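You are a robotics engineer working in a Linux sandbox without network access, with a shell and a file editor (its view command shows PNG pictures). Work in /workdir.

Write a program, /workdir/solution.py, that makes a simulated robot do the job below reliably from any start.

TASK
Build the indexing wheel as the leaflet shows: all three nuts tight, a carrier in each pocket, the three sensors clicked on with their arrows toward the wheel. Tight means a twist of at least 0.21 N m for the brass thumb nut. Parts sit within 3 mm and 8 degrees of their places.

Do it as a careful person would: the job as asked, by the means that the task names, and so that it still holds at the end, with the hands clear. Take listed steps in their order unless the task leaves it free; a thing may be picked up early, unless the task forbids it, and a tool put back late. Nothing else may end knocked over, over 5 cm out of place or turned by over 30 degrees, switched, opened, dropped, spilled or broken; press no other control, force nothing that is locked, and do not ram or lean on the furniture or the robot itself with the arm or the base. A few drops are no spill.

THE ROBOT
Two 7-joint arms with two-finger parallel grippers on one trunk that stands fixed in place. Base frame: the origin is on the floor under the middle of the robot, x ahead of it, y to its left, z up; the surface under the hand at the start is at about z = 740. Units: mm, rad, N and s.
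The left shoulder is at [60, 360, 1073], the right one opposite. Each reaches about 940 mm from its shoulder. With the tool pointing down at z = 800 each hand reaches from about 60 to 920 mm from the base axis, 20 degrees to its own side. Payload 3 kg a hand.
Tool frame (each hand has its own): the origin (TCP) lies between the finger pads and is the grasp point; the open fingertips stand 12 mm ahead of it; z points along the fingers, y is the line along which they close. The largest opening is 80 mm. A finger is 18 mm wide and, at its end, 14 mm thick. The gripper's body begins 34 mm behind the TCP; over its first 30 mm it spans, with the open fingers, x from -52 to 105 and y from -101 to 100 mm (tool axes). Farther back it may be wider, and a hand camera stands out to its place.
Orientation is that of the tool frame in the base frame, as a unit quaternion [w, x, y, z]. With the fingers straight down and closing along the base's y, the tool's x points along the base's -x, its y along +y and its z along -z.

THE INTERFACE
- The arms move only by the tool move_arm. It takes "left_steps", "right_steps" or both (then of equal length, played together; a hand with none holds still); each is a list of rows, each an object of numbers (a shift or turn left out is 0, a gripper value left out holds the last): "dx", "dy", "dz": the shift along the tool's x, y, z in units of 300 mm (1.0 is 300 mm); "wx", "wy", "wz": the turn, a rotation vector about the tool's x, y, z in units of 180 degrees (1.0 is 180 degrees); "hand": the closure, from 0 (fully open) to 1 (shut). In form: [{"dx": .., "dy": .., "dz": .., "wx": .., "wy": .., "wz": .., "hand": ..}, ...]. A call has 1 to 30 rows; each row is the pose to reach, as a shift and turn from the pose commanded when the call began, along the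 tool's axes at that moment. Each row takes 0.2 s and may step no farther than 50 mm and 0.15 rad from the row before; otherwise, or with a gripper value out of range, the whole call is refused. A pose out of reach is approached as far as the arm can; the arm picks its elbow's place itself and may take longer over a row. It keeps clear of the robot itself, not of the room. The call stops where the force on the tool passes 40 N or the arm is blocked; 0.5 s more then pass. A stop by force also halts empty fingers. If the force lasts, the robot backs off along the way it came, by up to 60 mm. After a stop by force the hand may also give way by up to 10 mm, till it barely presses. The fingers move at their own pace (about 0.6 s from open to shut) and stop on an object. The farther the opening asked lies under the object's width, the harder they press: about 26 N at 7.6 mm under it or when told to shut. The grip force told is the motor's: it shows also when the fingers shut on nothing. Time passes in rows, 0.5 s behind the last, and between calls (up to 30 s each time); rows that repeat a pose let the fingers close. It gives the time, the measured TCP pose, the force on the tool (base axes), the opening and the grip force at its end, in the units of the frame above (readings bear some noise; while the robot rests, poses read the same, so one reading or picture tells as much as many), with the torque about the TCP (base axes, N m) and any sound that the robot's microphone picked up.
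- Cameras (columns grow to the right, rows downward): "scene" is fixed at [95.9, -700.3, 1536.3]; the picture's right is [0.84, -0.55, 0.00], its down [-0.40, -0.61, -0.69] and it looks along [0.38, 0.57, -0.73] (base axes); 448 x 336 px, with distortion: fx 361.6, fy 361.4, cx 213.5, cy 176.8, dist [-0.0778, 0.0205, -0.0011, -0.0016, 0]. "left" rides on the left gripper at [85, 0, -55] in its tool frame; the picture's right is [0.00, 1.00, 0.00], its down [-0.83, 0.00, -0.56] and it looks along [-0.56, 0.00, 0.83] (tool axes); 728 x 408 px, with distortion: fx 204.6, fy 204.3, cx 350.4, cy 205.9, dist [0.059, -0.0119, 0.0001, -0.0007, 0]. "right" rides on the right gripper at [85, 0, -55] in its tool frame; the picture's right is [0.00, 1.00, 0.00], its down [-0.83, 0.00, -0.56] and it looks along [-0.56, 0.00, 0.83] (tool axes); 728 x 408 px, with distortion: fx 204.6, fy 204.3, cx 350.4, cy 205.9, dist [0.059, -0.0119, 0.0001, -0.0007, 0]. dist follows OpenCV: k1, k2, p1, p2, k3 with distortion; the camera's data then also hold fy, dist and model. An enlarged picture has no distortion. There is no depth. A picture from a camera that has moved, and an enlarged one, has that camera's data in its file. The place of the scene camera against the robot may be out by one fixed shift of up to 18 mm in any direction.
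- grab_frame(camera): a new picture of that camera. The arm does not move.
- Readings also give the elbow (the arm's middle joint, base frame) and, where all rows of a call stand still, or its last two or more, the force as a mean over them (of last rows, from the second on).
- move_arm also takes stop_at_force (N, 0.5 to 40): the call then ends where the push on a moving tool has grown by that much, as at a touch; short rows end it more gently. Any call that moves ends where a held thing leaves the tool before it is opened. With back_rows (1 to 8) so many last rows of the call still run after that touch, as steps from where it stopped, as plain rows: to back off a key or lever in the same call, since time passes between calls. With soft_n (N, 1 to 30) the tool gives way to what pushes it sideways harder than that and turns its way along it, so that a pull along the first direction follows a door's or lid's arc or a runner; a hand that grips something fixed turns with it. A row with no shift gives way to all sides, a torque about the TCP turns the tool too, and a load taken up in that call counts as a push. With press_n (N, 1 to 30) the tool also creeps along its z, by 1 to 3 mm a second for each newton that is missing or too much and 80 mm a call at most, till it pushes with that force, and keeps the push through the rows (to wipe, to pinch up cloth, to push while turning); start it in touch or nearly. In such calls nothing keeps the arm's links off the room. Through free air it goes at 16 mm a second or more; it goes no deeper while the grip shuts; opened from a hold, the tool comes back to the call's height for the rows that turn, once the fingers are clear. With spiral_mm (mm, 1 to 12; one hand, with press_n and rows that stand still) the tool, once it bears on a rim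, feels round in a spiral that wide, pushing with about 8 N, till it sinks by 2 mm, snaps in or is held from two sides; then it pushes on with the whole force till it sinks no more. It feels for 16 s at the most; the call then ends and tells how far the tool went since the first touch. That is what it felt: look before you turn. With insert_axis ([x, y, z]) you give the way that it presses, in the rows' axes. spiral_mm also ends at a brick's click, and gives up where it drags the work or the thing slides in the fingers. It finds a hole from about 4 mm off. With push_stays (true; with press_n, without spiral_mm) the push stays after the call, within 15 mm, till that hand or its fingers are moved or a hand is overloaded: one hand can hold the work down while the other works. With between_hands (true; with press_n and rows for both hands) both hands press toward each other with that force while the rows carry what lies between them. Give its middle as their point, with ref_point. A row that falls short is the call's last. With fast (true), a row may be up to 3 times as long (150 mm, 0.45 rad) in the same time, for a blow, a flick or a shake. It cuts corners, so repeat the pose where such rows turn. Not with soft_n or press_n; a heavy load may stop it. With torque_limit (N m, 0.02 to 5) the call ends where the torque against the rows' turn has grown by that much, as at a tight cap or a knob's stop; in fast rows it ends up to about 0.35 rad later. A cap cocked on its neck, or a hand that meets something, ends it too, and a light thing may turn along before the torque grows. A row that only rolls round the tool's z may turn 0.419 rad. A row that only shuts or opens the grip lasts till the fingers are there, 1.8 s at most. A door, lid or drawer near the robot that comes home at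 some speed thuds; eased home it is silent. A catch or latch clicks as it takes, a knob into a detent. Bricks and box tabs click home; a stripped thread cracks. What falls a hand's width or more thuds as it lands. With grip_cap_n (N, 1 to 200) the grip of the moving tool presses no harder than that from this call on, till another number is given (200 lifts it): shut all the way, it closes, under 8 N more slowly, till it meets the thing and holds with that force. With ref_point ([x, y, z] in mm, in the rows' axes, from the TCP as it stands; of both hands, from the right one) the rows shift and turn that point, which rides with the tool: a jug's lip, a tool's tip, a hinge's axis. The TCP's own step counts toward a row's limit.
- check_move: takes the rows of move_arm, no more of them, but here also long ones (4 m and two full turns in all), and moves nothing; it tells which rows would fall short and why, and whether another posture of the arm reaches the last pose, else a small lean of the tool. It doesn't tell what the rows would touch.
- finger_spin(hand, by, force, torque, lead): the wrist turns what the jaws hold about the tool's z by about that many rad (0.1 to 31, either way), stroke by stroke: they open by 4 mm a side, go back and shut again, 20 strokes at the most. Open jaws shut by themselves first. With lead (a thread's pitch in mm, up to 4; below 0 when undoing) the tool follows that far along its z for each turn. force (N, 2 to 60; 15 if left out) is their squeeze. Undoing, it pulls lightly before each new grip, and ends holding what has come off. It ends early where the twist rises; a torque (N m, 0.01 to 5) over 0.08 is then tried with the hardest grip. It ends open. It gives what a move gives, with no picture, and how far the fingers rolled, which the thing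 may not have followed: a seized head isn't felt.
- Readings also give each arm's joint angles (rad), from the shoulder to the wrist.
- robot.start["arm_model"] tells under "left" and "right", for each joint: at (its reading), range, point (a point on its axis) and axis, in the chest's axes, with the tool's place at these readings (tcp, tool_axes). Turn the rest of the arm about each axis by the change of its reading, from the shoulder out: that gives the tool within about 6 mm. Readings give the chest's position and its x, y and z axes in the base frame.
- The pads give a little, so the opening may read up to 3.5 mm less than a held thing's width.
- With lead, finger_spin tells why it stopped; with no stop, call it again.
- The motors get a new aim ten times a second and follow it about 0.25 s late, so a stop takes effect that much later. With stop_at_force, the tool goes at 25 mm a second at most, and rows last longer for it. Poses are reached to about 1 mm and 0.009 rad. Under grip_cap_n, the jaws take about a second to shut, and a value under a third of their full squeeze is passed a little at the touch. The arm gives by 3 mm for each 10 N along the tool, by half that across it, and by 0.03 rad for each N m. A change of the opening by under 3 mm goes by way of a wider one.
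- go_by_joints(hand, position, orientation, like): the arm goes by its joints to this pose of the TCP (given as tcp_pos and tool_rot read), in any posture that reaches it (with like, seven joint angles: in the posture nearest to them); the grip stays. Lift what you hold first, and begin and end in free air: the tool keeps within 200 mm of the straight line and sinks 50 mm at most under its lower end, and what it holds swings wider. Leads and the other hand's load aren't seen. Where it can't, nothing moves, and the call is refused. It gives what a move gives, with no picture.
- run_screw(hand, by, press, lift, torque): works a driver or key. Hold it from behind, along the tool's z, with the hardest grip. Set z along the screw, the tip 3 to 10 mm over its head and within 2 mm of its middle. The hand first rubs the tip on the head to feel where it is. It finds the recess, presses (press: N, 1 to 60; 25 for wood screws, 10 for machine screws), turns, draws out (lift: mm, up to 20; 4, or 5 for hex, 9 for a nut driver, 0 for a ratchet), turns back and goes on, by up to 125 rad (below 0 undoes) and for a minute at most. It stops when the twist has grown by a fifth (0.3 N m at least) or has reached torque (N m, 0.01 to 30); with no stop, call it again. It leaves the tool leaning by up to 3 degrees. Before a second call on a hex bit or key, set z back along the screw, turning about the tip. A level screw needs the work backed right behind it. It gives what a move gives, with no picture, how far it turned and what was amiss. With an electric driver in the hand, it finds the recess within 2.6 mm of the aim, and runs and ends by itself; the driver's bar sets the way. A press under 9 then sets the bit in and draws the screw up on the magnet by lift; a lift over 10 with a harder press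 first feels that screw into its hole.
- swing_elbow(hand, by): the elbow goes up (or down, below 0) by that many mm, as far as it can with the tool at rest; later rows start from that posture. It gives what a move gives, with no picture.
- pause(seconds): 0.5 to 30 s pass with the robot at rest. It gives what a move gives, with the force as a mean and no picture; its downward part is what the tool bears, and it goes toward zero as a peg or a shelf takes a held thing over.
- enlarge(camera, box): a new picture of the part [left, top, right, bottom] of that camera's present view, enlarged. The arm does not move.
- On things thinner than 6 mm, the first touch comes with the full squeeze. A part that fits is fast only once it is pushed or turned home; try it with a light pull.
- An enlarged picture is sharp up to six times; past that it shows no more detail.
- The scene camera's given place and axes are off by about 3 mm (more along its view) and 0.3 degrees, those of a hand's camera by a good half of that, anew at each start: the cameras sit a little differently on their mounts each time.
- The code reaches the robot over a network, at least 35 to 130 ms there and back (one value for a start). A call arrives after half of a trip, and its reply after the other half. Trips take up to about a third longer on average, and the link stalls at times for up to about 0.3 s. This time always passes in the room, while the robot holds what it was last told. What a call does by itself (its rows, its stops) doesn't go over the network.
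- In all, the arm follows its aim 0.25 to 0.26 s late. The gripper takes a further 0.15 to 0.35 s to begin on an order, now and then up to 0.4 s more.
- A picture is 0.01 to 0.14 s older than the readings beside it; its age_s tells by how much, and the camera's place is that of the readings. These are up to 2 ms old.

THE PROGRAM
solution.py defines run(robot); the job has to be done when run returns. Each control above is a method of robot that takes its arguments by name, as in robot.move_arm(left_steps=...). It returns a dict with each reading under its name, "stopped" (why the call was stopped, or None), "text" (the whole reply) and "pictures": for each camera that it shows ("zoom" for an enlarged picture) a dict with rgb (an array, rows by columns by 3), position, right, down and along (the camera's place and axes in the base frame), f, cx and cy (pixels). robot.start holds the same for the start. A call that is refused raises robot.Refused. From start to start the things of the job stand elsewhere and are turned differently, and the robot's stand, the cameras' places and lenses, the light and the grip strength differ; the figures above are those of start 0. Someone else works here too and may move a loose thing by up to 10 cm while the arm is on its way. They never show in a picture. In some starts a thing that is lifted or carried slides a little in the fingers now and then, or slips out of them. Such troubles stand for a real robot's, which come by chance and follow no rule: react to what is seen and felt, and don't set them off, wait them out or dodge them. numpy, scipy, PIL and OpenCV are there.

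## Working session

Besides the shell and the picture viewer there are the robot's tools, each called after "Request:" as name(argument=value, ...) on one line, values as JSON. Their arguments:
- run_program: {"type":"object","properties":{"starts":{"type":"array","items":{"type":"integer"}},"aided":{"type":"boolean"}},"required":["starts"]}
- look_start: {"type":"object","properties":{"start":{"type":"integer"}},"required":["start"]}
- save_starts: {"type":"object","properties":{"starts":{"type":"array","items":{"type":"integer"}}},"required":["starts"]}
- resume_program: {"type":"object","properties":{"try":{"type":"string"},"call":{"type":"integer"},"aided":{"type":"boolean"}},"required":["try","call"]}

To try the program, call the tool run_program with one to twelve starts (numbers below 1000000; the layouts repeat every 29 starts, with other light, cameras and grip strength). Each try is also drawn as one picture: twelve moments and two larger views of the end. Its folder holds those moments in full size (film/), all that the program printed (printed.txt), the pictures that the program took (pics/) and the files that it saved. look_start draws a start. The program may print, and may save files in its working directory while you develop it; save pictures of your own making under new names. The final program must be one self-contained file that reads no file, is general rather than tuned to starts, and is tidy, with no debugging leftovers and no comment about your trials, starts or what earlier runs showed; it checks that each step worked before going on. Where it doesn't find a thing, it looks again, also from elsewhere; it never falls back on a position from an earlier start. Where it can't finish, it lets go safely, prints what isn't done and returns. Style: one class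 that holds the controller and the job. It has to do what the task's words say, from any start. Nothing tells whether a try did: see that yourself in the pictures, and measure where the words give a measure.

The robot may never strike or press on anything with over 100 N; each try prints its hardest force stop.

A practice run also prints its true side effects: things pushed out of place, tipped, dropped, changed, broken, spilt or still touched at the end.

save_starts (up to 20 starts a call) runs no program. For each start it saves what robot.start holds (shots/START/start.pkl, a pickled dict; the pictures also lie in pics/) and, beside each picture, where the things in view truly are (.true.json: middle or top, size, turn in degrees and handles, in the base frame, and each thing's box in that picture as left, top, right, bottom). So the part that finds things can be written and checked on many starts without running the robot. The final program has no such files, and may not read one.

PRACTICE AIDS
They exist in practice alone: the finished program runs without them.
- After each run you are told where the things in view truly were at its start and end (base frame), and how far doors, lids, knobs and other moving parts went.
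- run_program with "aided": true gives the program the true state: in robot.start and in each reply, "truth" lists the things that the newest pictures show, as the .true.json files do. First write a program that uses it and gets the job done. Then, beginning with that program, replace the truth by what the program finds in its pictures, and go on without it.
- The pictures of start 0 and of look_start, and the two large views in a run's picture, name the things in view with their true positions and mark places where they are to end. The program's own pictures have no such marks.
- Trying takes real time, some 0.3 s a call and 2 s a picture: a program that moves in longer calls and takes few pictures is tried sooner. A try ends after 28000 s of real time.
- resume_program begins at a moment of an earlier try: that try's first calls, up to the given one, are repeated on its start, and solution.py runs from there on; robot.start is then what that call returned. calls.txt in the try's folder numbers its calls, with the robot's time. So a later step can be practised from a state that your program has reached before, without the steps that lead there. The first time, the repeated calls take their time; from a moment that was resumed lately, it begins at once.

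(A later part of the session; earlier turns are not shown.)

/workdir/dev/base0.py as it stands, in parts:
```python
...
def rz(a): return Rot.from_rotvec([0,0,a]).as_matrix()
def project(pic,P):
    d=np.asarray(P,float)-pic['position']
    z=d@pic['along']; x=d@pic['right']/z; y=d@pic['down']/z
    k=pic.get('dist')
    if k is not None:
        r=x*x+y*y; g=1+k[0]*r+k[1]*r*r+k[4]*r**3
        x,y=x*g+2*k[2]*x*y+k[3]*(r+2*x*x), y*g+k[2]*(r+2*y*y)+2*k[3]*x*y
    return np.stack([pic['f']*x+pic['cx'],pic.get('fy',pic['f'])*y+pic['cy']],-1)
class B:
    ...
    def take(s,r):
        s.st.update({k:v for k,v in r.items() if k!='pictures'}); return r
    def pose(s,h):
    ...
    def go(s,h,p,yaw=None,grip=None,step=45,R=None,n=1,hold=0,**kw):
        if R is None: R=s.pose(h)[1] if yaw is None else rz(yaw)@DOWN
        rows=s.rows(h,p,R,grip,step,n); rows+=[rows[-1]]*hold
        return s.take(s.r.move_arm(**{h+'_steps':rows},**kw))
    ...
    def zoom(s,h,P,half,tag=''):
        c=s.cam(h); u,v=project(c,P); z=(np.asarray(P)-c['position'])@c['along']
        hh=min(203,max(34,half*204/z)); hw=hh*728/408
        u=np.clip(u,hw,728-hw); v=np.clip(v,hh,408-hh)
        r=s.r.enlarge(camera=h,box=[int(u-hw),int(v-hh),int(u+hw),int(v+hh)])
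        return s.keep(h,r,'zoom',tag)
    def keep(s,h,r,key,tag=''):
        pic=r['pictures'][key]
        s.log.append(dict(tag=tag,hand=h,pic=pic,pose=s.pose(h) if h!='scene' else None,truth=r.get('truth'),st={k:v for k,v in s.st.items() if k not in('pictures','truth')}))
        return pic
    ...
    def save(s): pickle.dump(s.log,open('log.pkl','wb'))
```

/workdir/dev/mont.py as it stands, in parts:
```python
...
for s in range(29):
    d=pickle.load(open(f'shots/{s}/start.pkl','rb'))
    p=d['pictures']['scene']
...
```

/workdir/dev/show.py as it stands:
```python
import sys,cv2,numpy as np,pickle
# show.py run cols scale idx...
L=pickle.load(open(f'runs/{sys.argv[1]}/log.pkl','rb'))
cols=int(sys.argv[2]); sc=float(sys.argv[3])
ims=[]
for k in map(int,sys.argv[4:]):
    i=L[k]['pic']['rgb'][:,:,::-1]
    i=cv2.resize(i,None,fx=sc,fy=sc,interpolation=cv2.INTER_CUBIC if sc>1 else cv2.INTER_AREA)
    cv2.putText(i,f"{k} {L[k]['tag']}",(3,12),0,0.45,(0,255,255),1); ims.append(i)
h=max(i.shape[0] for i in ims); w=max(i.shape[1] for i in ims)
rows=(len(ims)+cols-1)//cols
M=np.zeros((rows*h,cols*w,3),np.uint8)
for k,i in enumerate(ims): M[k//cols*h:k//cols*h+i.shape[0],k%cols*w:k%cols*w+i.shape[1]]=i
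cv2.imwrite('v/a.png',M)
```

View /workdir/v/b.png

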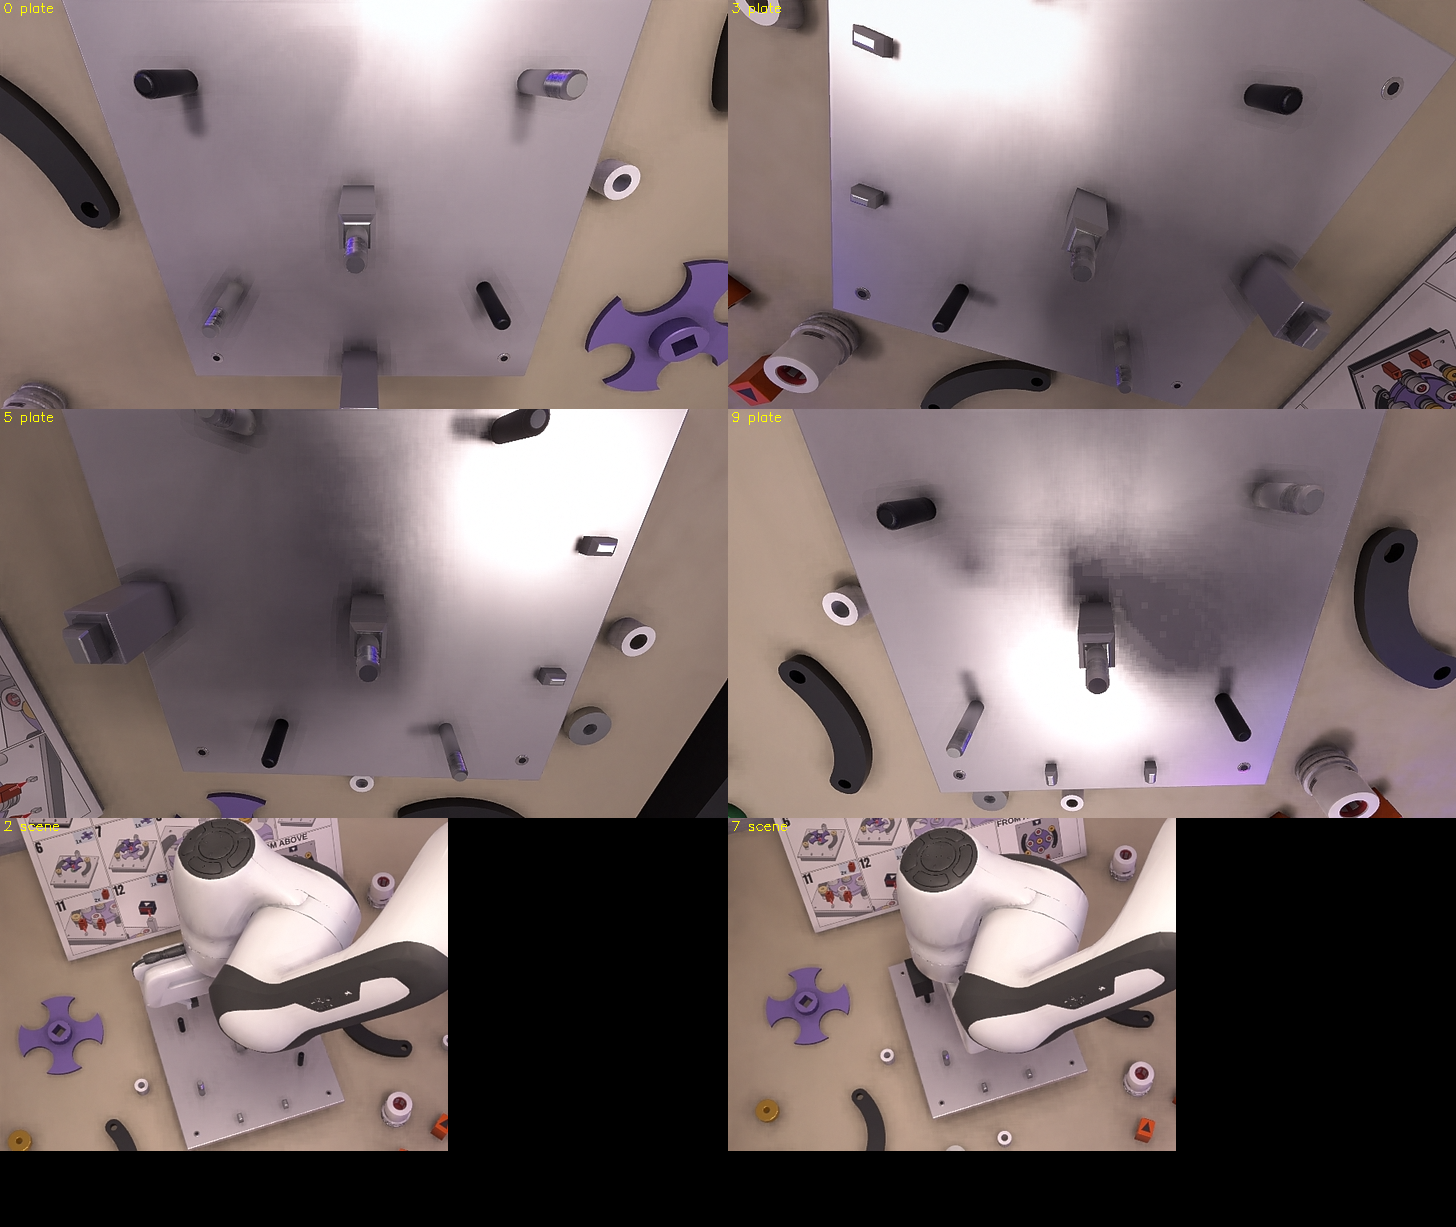

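View /workdir/v/a.png

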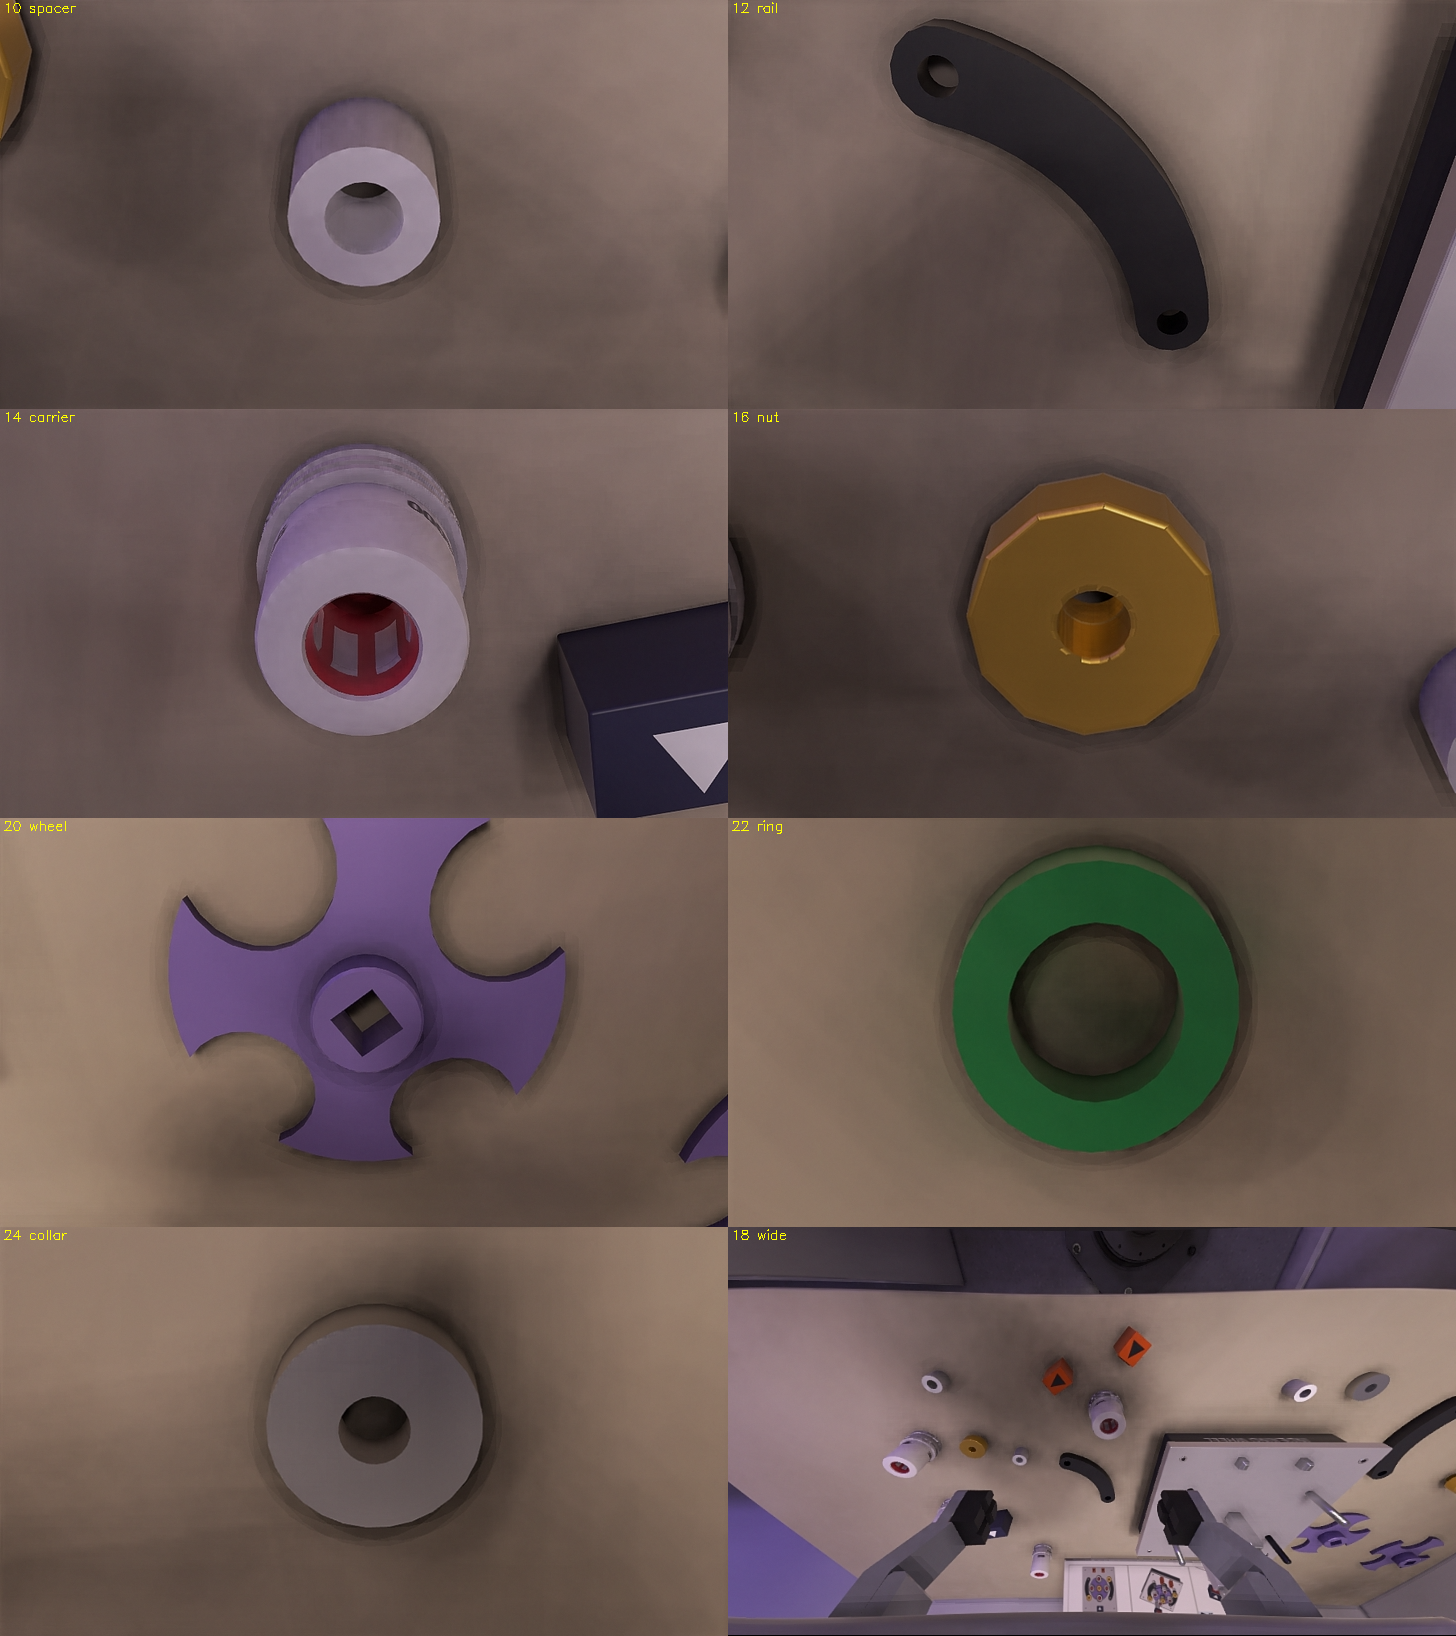

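```bash
cd /workdir && cat > dev/tri.py <<'E'
import sys; sys.path.insert(0,'dev')
from base0 import *
from scipy.optimize import least_squares
np.set_printoptions(precision=2,suppress=True,linewidth=160)
L=pickle.load(open('runs/006_start1/log.pkl','rb'))
obs={0:dict(sFR=(216,357),sFL=(504,357),pNR=(148,83),pFL=(503,324),tNL=(577,84),tFR=(209,329),sh=(355,264),cFR=(197,375),cFL=(524,376)),
3:dict(sFL=(665,88),sNR=(135,293),sFR=(449,385),pFL=(563,100),pNR=(212,326),tFR=(395,388),sh=(353,272),cNR=(105,309),cFL=(727,60),gL=(135,41),gR=(133,197),post=(585,333)),
5:dict(sFL=(202,342),sNL=(522,351),pFL=(269,354),pNR=(539,9),tNL=(460,365),sh=(367,264),cNL=(541,370),cFL=(184,361),gR=(604,138),gL=(558,269),post=(78,238)),
9:dict(sNL=(231,366),sNR=(516,358),pFL=(162,106),pNR=(516,327),tFR=(586,90),tNL=(225,341),sh=(369,276),cNL=(212,383),cNR=(537,375),gL=(322,368),gR=(424,365))}
names=sorted({n for o in obs.values() for n in o})
def corr(l,c):
    pic=dict(l['pic']); A=np.stack([pic['right'],pic['down'],pic['along']],1)
    R=l['pose'][1]
    pic['position']=pic['position']+R@c[:3]
    A=A@Rot.from_rotvec(c[3:6]/1000).as_matrix()
    pic['right'],pic['down'],pic['along']=A.T
    return pic
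def res(x):
    P=dict(zip(names,x[6:].reshape(-1,3)))
    r=[project(corr(L[k],x[:6]),P[n])-uv for k,o in obs.items() for n,uv in o.items()]
    return np.concatenate(r+[x[:3]/3,x[3:6]/6])
if __name__=='__main__':
  s=least_squares(res,np.r_[np.zeros(6),np.tile([450,20,780.],len(names))])
  print(s.x[:6],np.std(s.fun))
  P=dict(zip(names,s.x[6:].reshape(-1,3)))
  c=P['sh']; d=P['sFL']+P['sFR']-P['sNL']-P['sNR']; a=np.arctan2(d[1],d[0]); print(c,a)
  for n in names: print(n,rz(-a)@(P[n]-[c[0],c[1],740]))
  for l in L:
    if l['pose'] is not None:
        p,R=l['pose']; pic=l['pic']; print(l['hand'],l['tag'],R.T@(pic['position']-p),1000*R.T@pic['along'],1000*R.T@pic['right'], 1000*R[:2,2])
E
python3 dev/tri.py
```

```text
[ 0.86  0.85  0.28 -1.18 -1.53 -1.75] 0.704774918833318
[450.97  20.13 847.72] -0.0035326706402214517
cFL [116.68 109.64  38.43]
cFR [-1828.74  1172.35  2052.81]
cNL [-121.75  112.44   34.34]
cNR [-116.02 -109.86   39.93]
gL [-101.     30.71   45.46]
gR [-100.15  -32.28   45.16]
pFL [48.85 70.15 72.78]
pNR [-49.07 -70.16  73.23]
post [105.59   0.7   91.93]
sFL [101.71  93.52  37.38]
sFR [102.54 -93.69  37.12]
sNL [-101.72   92.61   39.01]
sNR [-100.55  -92.77   39.29]
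sh [  0.     0.   107.72]
tFR [ 49.26 -71.11  78.32]
tNL [-49.42  70.55  78.45]
right plate [ 83.7   -0.01 -55.3 ] [-561.4     0.46  827.5 ] [  -1.  1000.    -1.3] [ 0. -2.]
right wide [ 83.7   -0.01 -55.3 ] [-561.4     0.66  827.5 ] [  -1.1 1000.    -1.5] [ 0. -2.]
right plate [ 84.81   1.46 -55.53] [-561.9    -2.12  827.16] [   0.03 1000.02    2.69] [0.09 7.21]
right plate [ 83.89  -0.85 -55.68] [-560.78   -0.38  827.93] [  -0.17 1000.      0.34] [-1.06 -2.62]
right plate [ 84.98  -1.12 -55.31] [-563.06    0.53  826.49] [ -1.19 999.97  -1.38] [ 5.74 -5.58]
right wide [ 84.98  -1.12 -55.31] [-563.05    0.43  826.39] [ -1.59 999.96  -1.49] [ 5.74 -5.58]
right plate [ 85.84  -1.38 -55.3 ] [-561.7     2.19  827.33] [   1.25 1000.06   -1.84] [-1.54  7.05]
right plate [ 86.11  -0.31 -55.42] [-562.94   -0.65  826.49] [ -1.11 999.99   0.11] [-6.    0.11]
right spacer [ 83.91   0.24 -55.23] [-562.46   -0.25  826.78] [   0.1  1000.01    0.4 ] [-2. -0.]
right spacer [ 84.86  -1.38 -55.28] [-561.68    0.47  827.32] [ -0.41 999.97  -0.86] [-1.39 -1.44]
right rail [ 83.82  -0.06 -55.37] [-563.12    1.16  826.36] [   0.9  1000.01   -0.8 ] [-4.01 -3.99]
right rail [ 84.7   -1.4  -55.01] [-562.19    1.4   826.96] [ -0.01 999.99  -1.76] [4.22 1.48]
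right carrier [ 83.91   0.57 -55.03] [-562.57   -0.31  826.7 ] [   0.4  1000.02    0.7 ] [-2.01  6.  ]
right carrier [ 85.16  -1.29 -55.31] [-562.27   -0.48  827.01] [  -1.74 1000.03   -0.6 ] [ 5.72 -5.59]
right nut [ 83.72   0.4  -55.07] [-562.32   -0.46  826.96] [  -0.5  1000.01    0.21] [-4.   -0.01]
right nut [ 84.8   -1.24 -55.44] [-561.27    1.08  827.59] [   0.24 1000.03   -1.24] [-0.04  2.83]
right wide [ 83.38   0.28 -55.54] [-560.69   -0.29  827.96] [  -0.69 1000.01   -0.1 ] [ 4. -4.]
right wide [ 83.83  -0.14 -54.9 ] [-563.18   -0.56  826.44] [  -0.99 1000.01    0.01] [-6.01  3.99]
left wheel [ 85.7    0.13 -55.  ] [-561.7     0.42  827.4 ] [   0.6 1000.    -0.1] [0. 0.]
left wheel [ 85.14  -0.67 -54.62] [-562.57    0.45  826.79] [  0.51 999.97  -0.16] [ 1.39 -1.44]
left ring [ 85.8    0.03 -54.95] [-562.37   -0.85  826.89] [  -0.45 1000.      0.74] [-3.87  2.25]
left ring [ 85.53   0.03 -55.04] [-561.82   -0.86  827.26] [  -0.41 1000.03    0.71] [-3.79  2.37]
left collar [ 85.69  -0.18 -54.97] [-561.55   -1.02  827.43] [   0.   1000.01    1.2 ] [ 2. -2.]
left collar [ 85.19  -0.9  -55.38] [-562.12   -0.9   827.05] [  -0.45 1000.05    0.74] [-4.22  1.47]
```

```bash
cd /workdir && cat > dev/stats.py <<'E'
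import json,glob,collections,numpy as np
S=collections.defaultdict(set); P=collections.defaultdict(list); T={}
for s in range(29):
    th={}
    for f in glob.glob(f'shots/{s}/pics/*.true.json'):
        for t in json.load(open(f))['things']:
            th[(t['name'],tuple(t['centre']))]=t
    T[s]=list(th.values())
    for t in th.values():
        S[t['name']].add((tuple(t['size']),tuple(t['foot_top_z']),t['tilt'],tuple(t))); P[t['name']].append(t['centre'])
if __name__=='__main__':
  for n in S:
    p=np.array(P[n]); print(n,S[n],len(p),p.min(0),p.max(0))
  import itertools
  G=[]
  for s in T:
    for a,b in itertools.combinations(T[s],2):
        if 'rail' in a['name']+b['name']: continue
        d=np.linalg.norm(np.subtract(a['centre'],b['centre'])[:2])
        G.append((round(d-a['size'][0]/2-b['size'][0]/2,1),s,a['name'],b['name']))
  print(sorted(G)[:8])
E
python3 dev/stats.py; python3 -c "
import cv2,scipy,numpy; print(cv2.__version__,scipy.__version__,numpy.__version__)"; pip list 2>/dev/null | head -30; free -g
```

```text
white spacer {((18.0, 18.0, 16.0), (740.0, 756.0), 0, ('name', 'centre', 'size', 'yaw', 'tilt', 'foot_top_z')), ((18.0, 18.0, 16.0), (740.0, 756.0), 0, ('name', 'centre', 'size', 'yaw', 'tilt', 'foot_top_z', 'box'))} 116 [ 267. -365.  748.] [705. 464. 748.]
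curved guide rail {((37.0, 115.0, 10.0), (740.0, 750.0), 0, ('name', 'centre', 'size', 'yaw', 'tilt', 'foot_top_z', 'box')), ((37.0, 115.0, 10.0), (740.0, 750.0), 0, ('name', 'centre', 'size', 'yaw', 'tilt', 'foot_top_z'))} 58 [ 257. -444.  745.] [824. 430. 745.]
green thrust ring {((34.0, 34.0, 10.0), (740.0, 750.0), 0, ('name', 'centre', 'size', 'yaw', 'tilt', 'foot_top_z', 'box')), ((34.0, 34.0, 10.0), (740.0, 750.0), 0, ('name', 'centre', 'size', 'yaw', 'tilt', 'foot_top_z'))} 29 [275. -59. 745.] [656. 475. 745.]
purple star wheel {((108.0, 108.0, 17.0), (740.0, 757.0), 0, ('name', 'centre', 'size', 'yaw', 'tilt', 'foot_top_z', 'box'))} 58 [376. 206. 748.] [771. 453. 748.]
steel clamp collar {((28.0, 28.0, 8.0), (740.0, 748.0), 0, ('name', 'centre', 'size', 'yaw', 'tilt', 'foot_top_z')), ((28.0, 28.0, 8.0), (740.0, 748.0), 0, ('name', 'centre', 'size', 'yaw', 'tilt', 'foot_top_z', 'box'))} 29 [292. 106. 744.] [806. 471. 744.]
white test carrier {((38.0, 38.0, 46.0), (740.0, 786.0), 0, ('name', 'centre', 'size', 'yaw', 'tilt', 'foot_top_z', 'box')), ((38.0, 38.0, 46.0), (740.0, 786.0), 0, ('name', 'centre', 'size', 'yaw', 'tilt', 'foot_top_z'))} 116 [ 237. -467.  763.] [844.  60. 763.]
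brass thumb nut {((30.0, 30.0, 16.0), (740.0, 756.0), 0, ('name', 'centre', 'size', 'yaw', 'tilt', 'foot_top_z')), ((30.0, 30.0, 16.0), (740.0, 756.0), 0, ('name', 'centre', 'size', 'yaw', 'tilt', 'foot_top_z', 'box'))} 58 [ 282. -440.  748.] [688. 482. 748.]
[(np.float64(21.8), 13, 'white spacer', 'white spacer'), (np.float64(23.8), 6, 'white spacer', 'brass thumb nut'), (np.float64(24.2), 3, 'steel clamp collar', 'brass thumb nut'), (np.float64(25.5), 16, 'white test carrier', 'white test carrier'), (np.float64(27.2), 7, 'white spacer', 'white test carrier'), (np.float64(27.2), 16, 'white spacer', 'green thrust ring'), (np.float64(27.2), 23, 'white spacer', 'brass thumb nut'), (np.float64(28.1), 11, 'white spacer', 'green thrust ring')]
4.12.0 1.16.1 2.3.5
               total        used        free      shared  buff/cache   available
Mem:               3           0           3           0           0           3
Swap:              0           0           0
```

```bash
cd /workdir && cat > dev/ortho.py <<'E'
import sys; sys.path.insert(0,'dev')
from base0 import *
from stats import T
ims=[]
res=4.
for s in range(29):
    d=pickle.load(open(f'shots/{s}/start.pkl','rb'))
    X,Y=np.meshgrid(np.arange(1150,150,-res),np.arange(750,-650,-res),indexing='ij')
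    P=np.stack([X,Y,X*0+740],-1)
    out=np.zeros(X.shape+(3,),np.uint8)
    for c in ('scene','right','left'):
        p=d['pictures'][c]; uv=project(p,P).astype(np.float32)
        q=dict(p); q['dist']=None; u0=project(q,P)
        im=cv2.remap(p['rgb'],uv[...,0],uv[...,1],cv2.INTER_LINEAR)
        h,w=p['rgb'].shape[:2]
        m=(uv[...,0]>0)&(uv[...,0]<w-1)&(uv[...,1]>0)&(uv[...,1]<h-1)&(abs(u0[...,0]-w/2)<w*.7)&(abs(u0[...,1]-h/2)<h*.7)&((P-p['position'])@p['along']>0)
        if c=='left': m&=Y>-50
        if c=='right': m&=Y<-50
        out[m]=im[m]
    out=out[:,:,::-1].copy()
    for x in (400,600,800,1000): cv2.line(out,(0,int((1150-x)/res)),(400,int((1150-x)/res)),(0,200,0),1)
    for y in (500,0,-500): cv2.line(out,(int((750-y)/res),0),(int((750-y)/res),400),(0,200,0),1)
    cv2.putText(out,str(s),(5,20),0,0.7,(0,255,255),2); ims.append(out)
ims.append(ims[0]*0)
cv2.imwrite('v/a.png',np.vstack([np.hstack(ims[i*5:i*5+5]) for i in range(6)]))
E
python3 dev/ortho.py
```

```text
(no output)
```

View /workdir/v/a.png

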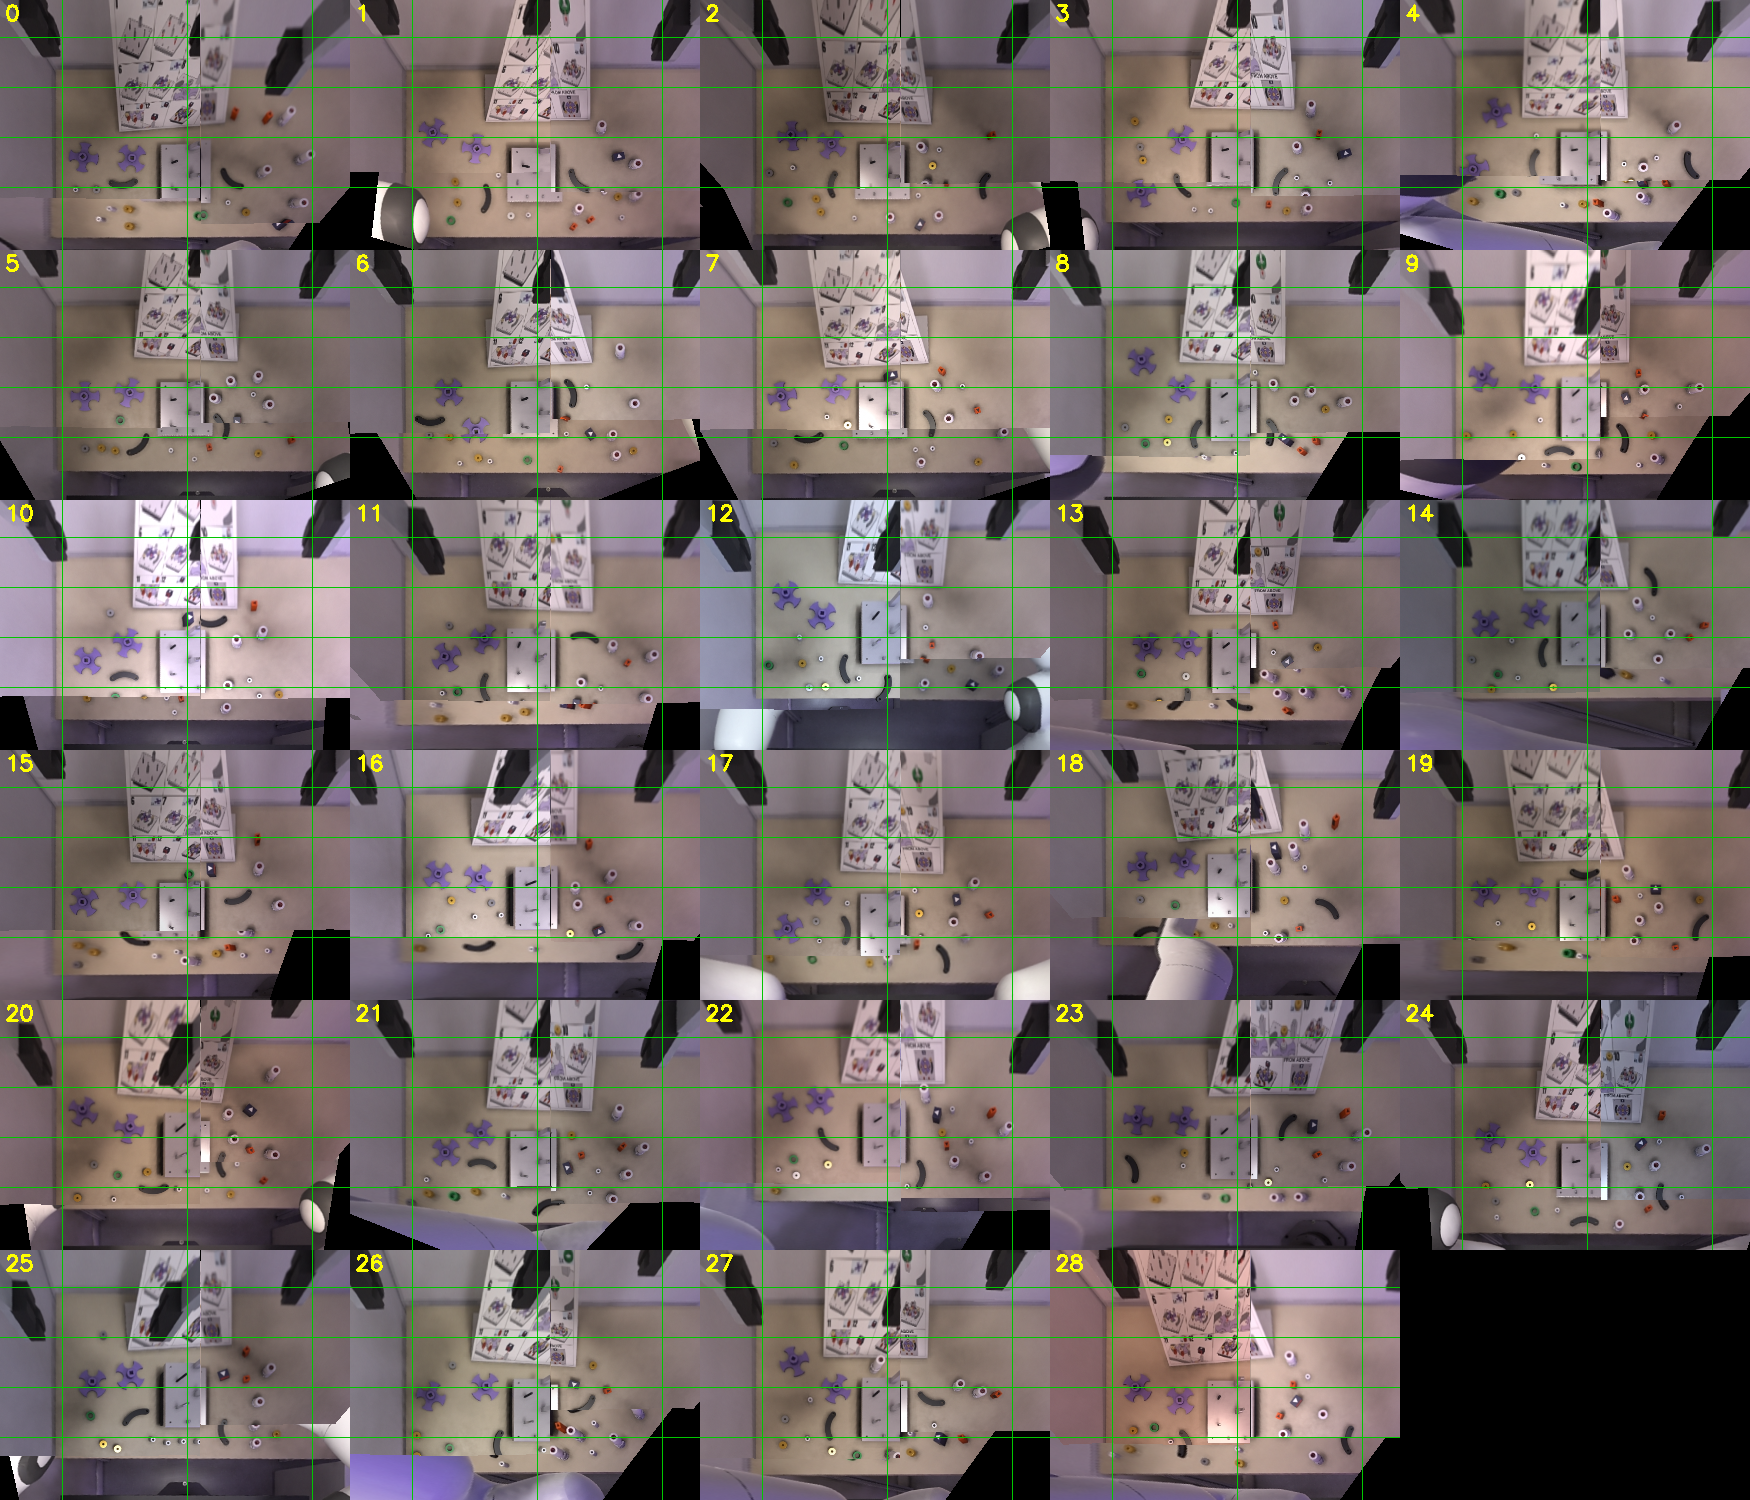

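```bash
cd /workdir && cat >> dev/base0.py <<'E'
def ray(pic,uv):
    uv=np.asarray(uv,float)
    K=np.array([[pic['f'],0,pic['cx']],[0,pic.get('fy',pic['f']),pic['cy']],[0,0,1]])
    xy=cv2.undistortPoints(uv.reshape(-1,1,2),K,np.asarray(pic.get('dist',np.zeros(5)),float)).reshape(uv.shape)
    return xy[...,:1]*pic['right']+xy[...,1:]*pic['down']+pic['along']
def onz(pic,uv,z):
    d=ray(pic,uv); return pic['position']+d*((z-pic['position'][2])/d[...,2:])
E
python3 - <<'E'
import sys; sys.path.insert(0,'dev')
from base0 import *
L=pickle.load(open('runs/006_start1/log.pkl','rb'))
print(onz(L[18]['pic'],[[407,121],[331,154],[270,303]],770))
E
cat dev/base0.py > solution.py; cat >> solution.py <<'E'
def run(robot):
    b=B(robot)
    C=np.array([451,20,778.])
    def view(h,P,yaw,dz,half,tag,back=0):
        P=np.array(P,float)
        b.go(h,P+[0,0,dz]+rz(yaw)@[back,0,0],yaw,hold=1)
        b.zoom(h,P,half,tag)
    def full(h,tag): b.keep(h,robot.enlarge(camera=h,box=[0,0,728,408]),'zoom',tag)
    b.go('left',[450,300,1050],0.8); full('left','wall')
    b.go('left',[650,400,950],0.8); full('left','wall')
    b.go('left',[450,400,950],0.); full('left','wall')
    b.go('left',[450,350,1050],0.)
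    b.go('right',[420,0,1060],0); full('right','leaf')
    b.go('right',[450,-300,1060],0.7); full('right','leaf')
    b.go('right',[700,-450,1000],1.57); full('right','leaf')
    for tag,P,half in (('scanner',[518,-324,760],35),('orange',[247,-140,760],30)):
        for yaw in (0,1.6,3.1):
            view('right',P,yaw,100,half,tag,20)
    b.go('right',[250,-400,900],0.7)
    view('right',[366,-309,748],0.7,50,20,'nut',-150)
    b.zoom('right',[367,-372,763],32,'carrier')
    b.zoom('right',[426,-159,745],32,'rail')
    b.zoom('right',C+[0,0,25],50,'plate side')
    b.zoom('right',C+[105,0,25],50,'plate side')
    b.zoom('right',C+[-101,0,10],50,'plate side')
    b.go('right',[250,-400,920],0.7)
    feats=[[49.3,70.4,30],[-49.3,-70.4,30],[49.3,-70.4,30],[-49.3,70.4,30],[0,0,50],[105,0,45],[-101,32,5],[-101,-32,5]]
    for yaw in (0,-1.2,1.6,3.1):
        view('right',C,yaw,170,125,'plate',10)
        if yaw in(0,1.6,3.1):
            for i in ((0,3,4,5,6) if yaw<3 else (4,5,6)): b.zoom('right',C+feats[i],22,'feat%d'%i)
    b.go('right',[450,-350,1000],0.7)
    for yaw in (0,1.2,-1.6,-3.1):
        view('left',C,yaw,170,125,'plate',10)
    b.go('left',[400,330,900],-0.5)
    view('left',[560,246,748],-0.5,50,30,'wheel',-150)
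    b.go('left',[400,330,1000],-1.57)
    b.go('right',[400,0,900],0)
    b.zoom('left',[380,0,950],110,'hand')
    b.go('right',[400,0,900],1.57,grip=30,hold=5)
    b.zoom('left',[400,0,950],110,'hand')
    b.save()
E
```

```text
[[ 245.34067138 -131.97062969  770.        ]
 [ 273.71302497 -197.65373908  770.        ]
 [ 517.7055539  -306.343106    770.        ]]
```

Request:
run_program(starts=[1], aided=true)

```text
start 1: the program ran to its end; ended at 91 s after 72 calls; force stops 0; side effects: none; picture: runs/007_start1/film.png
truly, at the start (base frame, mm): white spacer middle [384.0, -255.0, 748.0], turned -2.0 degrees; white spacer middle [294.0, 43.0, 748.0], turned -69.0 degrees; white spacer middle [284.0, -323.0, 748.0], turned 62.0 degrees; white spacer middle [450.0, 159.0, 748.0], turned -112.0 degrees; curved guide rail middle [426.0, -159.0, 745.0], turned 130.0 degrees; curved guide rail middle [360.0, 206.0, 745.0], turned -96.0 degrees; green thrust ring middle [275.0, 347.0, 745.0], turned 69.0 degrees; purple star wheel middle [560.0, 246.0, 748.0], turned 127.0 degrees; purple star wheel middle [624.0, 418.0, 748.0], turned -164.0 degrees; steel clamp collar middle [292.0, 110.0, 744.0], turned -56.0 degrees; white test carrier middle [313.0, -150.0, 763.0], turned -179.0 degrees; white test carrier middle [367.0, -372.0, 763.0], turned 164.0 degrees; white test carrier middle [495.0, -377.0, 763.0], turned 102.0 degrees; white test carrier middle [631.0, -250.0, 763.0], turned -94.0 degrees; brass thumb nut middle [366.0, -309.0, 748.0], turned 116.0 degrees; brass thumb nut middle [344.0, 320.0, 748.0], turned 90.0 degrees
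truly, at the end (base frame, mm): white spacer middle [384.0, -255.0, 748.0], turned -2.0 degrees; white spacer middle [294.0, 43.0, 748.0], turned -69.0 degrees; white spacer middle [284.0, -323.0, 748.0], turned 62.0 degrees; white spacer middle [450.0, 159.0, 748.0], turned -112.0 degrees; curved guide rail middle [426.0, -159.0, 745.0], turned 130.0 degrees; curved guide rail middle [360.0, 206.0, 745.0], turned -96.0 degrees; green thrust ring middle [275.0, 347.0, 745.0], turned 69.0 degrees; purple star wheel middle [560.0, 246.0, 748.0], turned 127.0 degrees; purple star wheel middle [624.0, 418.0, 748.0], turned -164.0 degrees; steel clamp collar middle [292.0, 110.0, 744.0], turned -56.0 degrees; white test carrier middle [313.0, -150.0, 763.0], turned -179.0 degrees; white test carrier middle [367.0, -372.0, 763.0], turned 164.0 degrees; white test carrier middle [495.0, -377.0, 763.0], turned 102.0 degrees; white test carrier middle [631.0, -250.0, 763.0], turned -94.0 degrees; brass thumb nut middle [366.0, -309.0, 748.0], turned 116.0 degrees; brass thumb nut middle [344.0, 320.0, 748.0], turned 90.0 degrees
```

```bash
cd /workdir && python3 -c "
import pickle
L=pickle.load(open('runs/007_start1/log.pkl','rb'))
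print([(i,l['tag']) for i,l in enumerate(L)]); print({k:v for k,v in L[0]['pic'].items() if k!='rgb'})"; python3 dev/show.py 007_start1 2 1 0 1 2 3 4 5 45 46; cp v/a.png v/b.png; python3 dev/show.py 007_start1 2 1 6 9 12 13 15 16 17 44
```

```text
[(0, 'wall'), (1, 'wall'), (2, 'wall'), (3, 'leaf'), (4, 'leaf'), (5, 'leaf'), (6, 'scanner'), (7, 'scanner'), (8, 'scanner'), (9, 'orange'), (10, 'orange'), (11, 'orange'), (12, 'nut'), (13, 'carrier'), (14, 'rail'), (15, 'plate side'), (16, 'plate side'), (17, 'plate side'), (18, 'plate'), (19, 'feat0'), (20, 'feat3'), (21, 'feat4'), (22, 'feat5'), (23, 'feat6'), (24, 'plate'), (25, 'plate'), (26, 'feat0'), (27, 'feat3'), (28, 'feat4'), (29, 'feat5'), (30, 'feat6'), (31, 'plate'), (32, 'feat4'), (33, 'feat5'), (34, 'feat6'), (35, 'plate'), (36, 'plate'), (37, 'plate'), (38, 'plate'), (39, 'wheel'), (40, 'hand'), (41, 'hand')]
{'position': array([ 388.9,  239.2, 1105.3]), 'right': array([-0.719 ,  0.695 , -0.0049]), 'down': array([0.5732, 0.5971, 0.5611]), 'along': array([ 0.393 ,  0.4007, -0.8277]), 'f': 212.8, 'cx': 345.7, 'cy': 206.5, 'age_s': 0.024}Traceback (most recent call last):
  File "/workdir/dev/show.py", line 7, in <module>
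    i=L[k]['pic']['rgb'][:,:,::-1]
      ~^^^
IndexError: list index out of range
Traceback (most recent call last):
  File "/workdir/dev/show.py", line 7, in <module>
    i=L[k]['pic']['rgb'][:,:,::-1]
      ~^^^
IndexError: list index out of range
```

```bash
cd /workdir && python3 dev/show.py 007_start1 2 1 0 1 2 3 4 5 40 41; cp v/a.png v/b.png; python3 dev/show.py 007_start1 2 1 6 9 12 13 15 16 17 39
```

```text
(no output)
```

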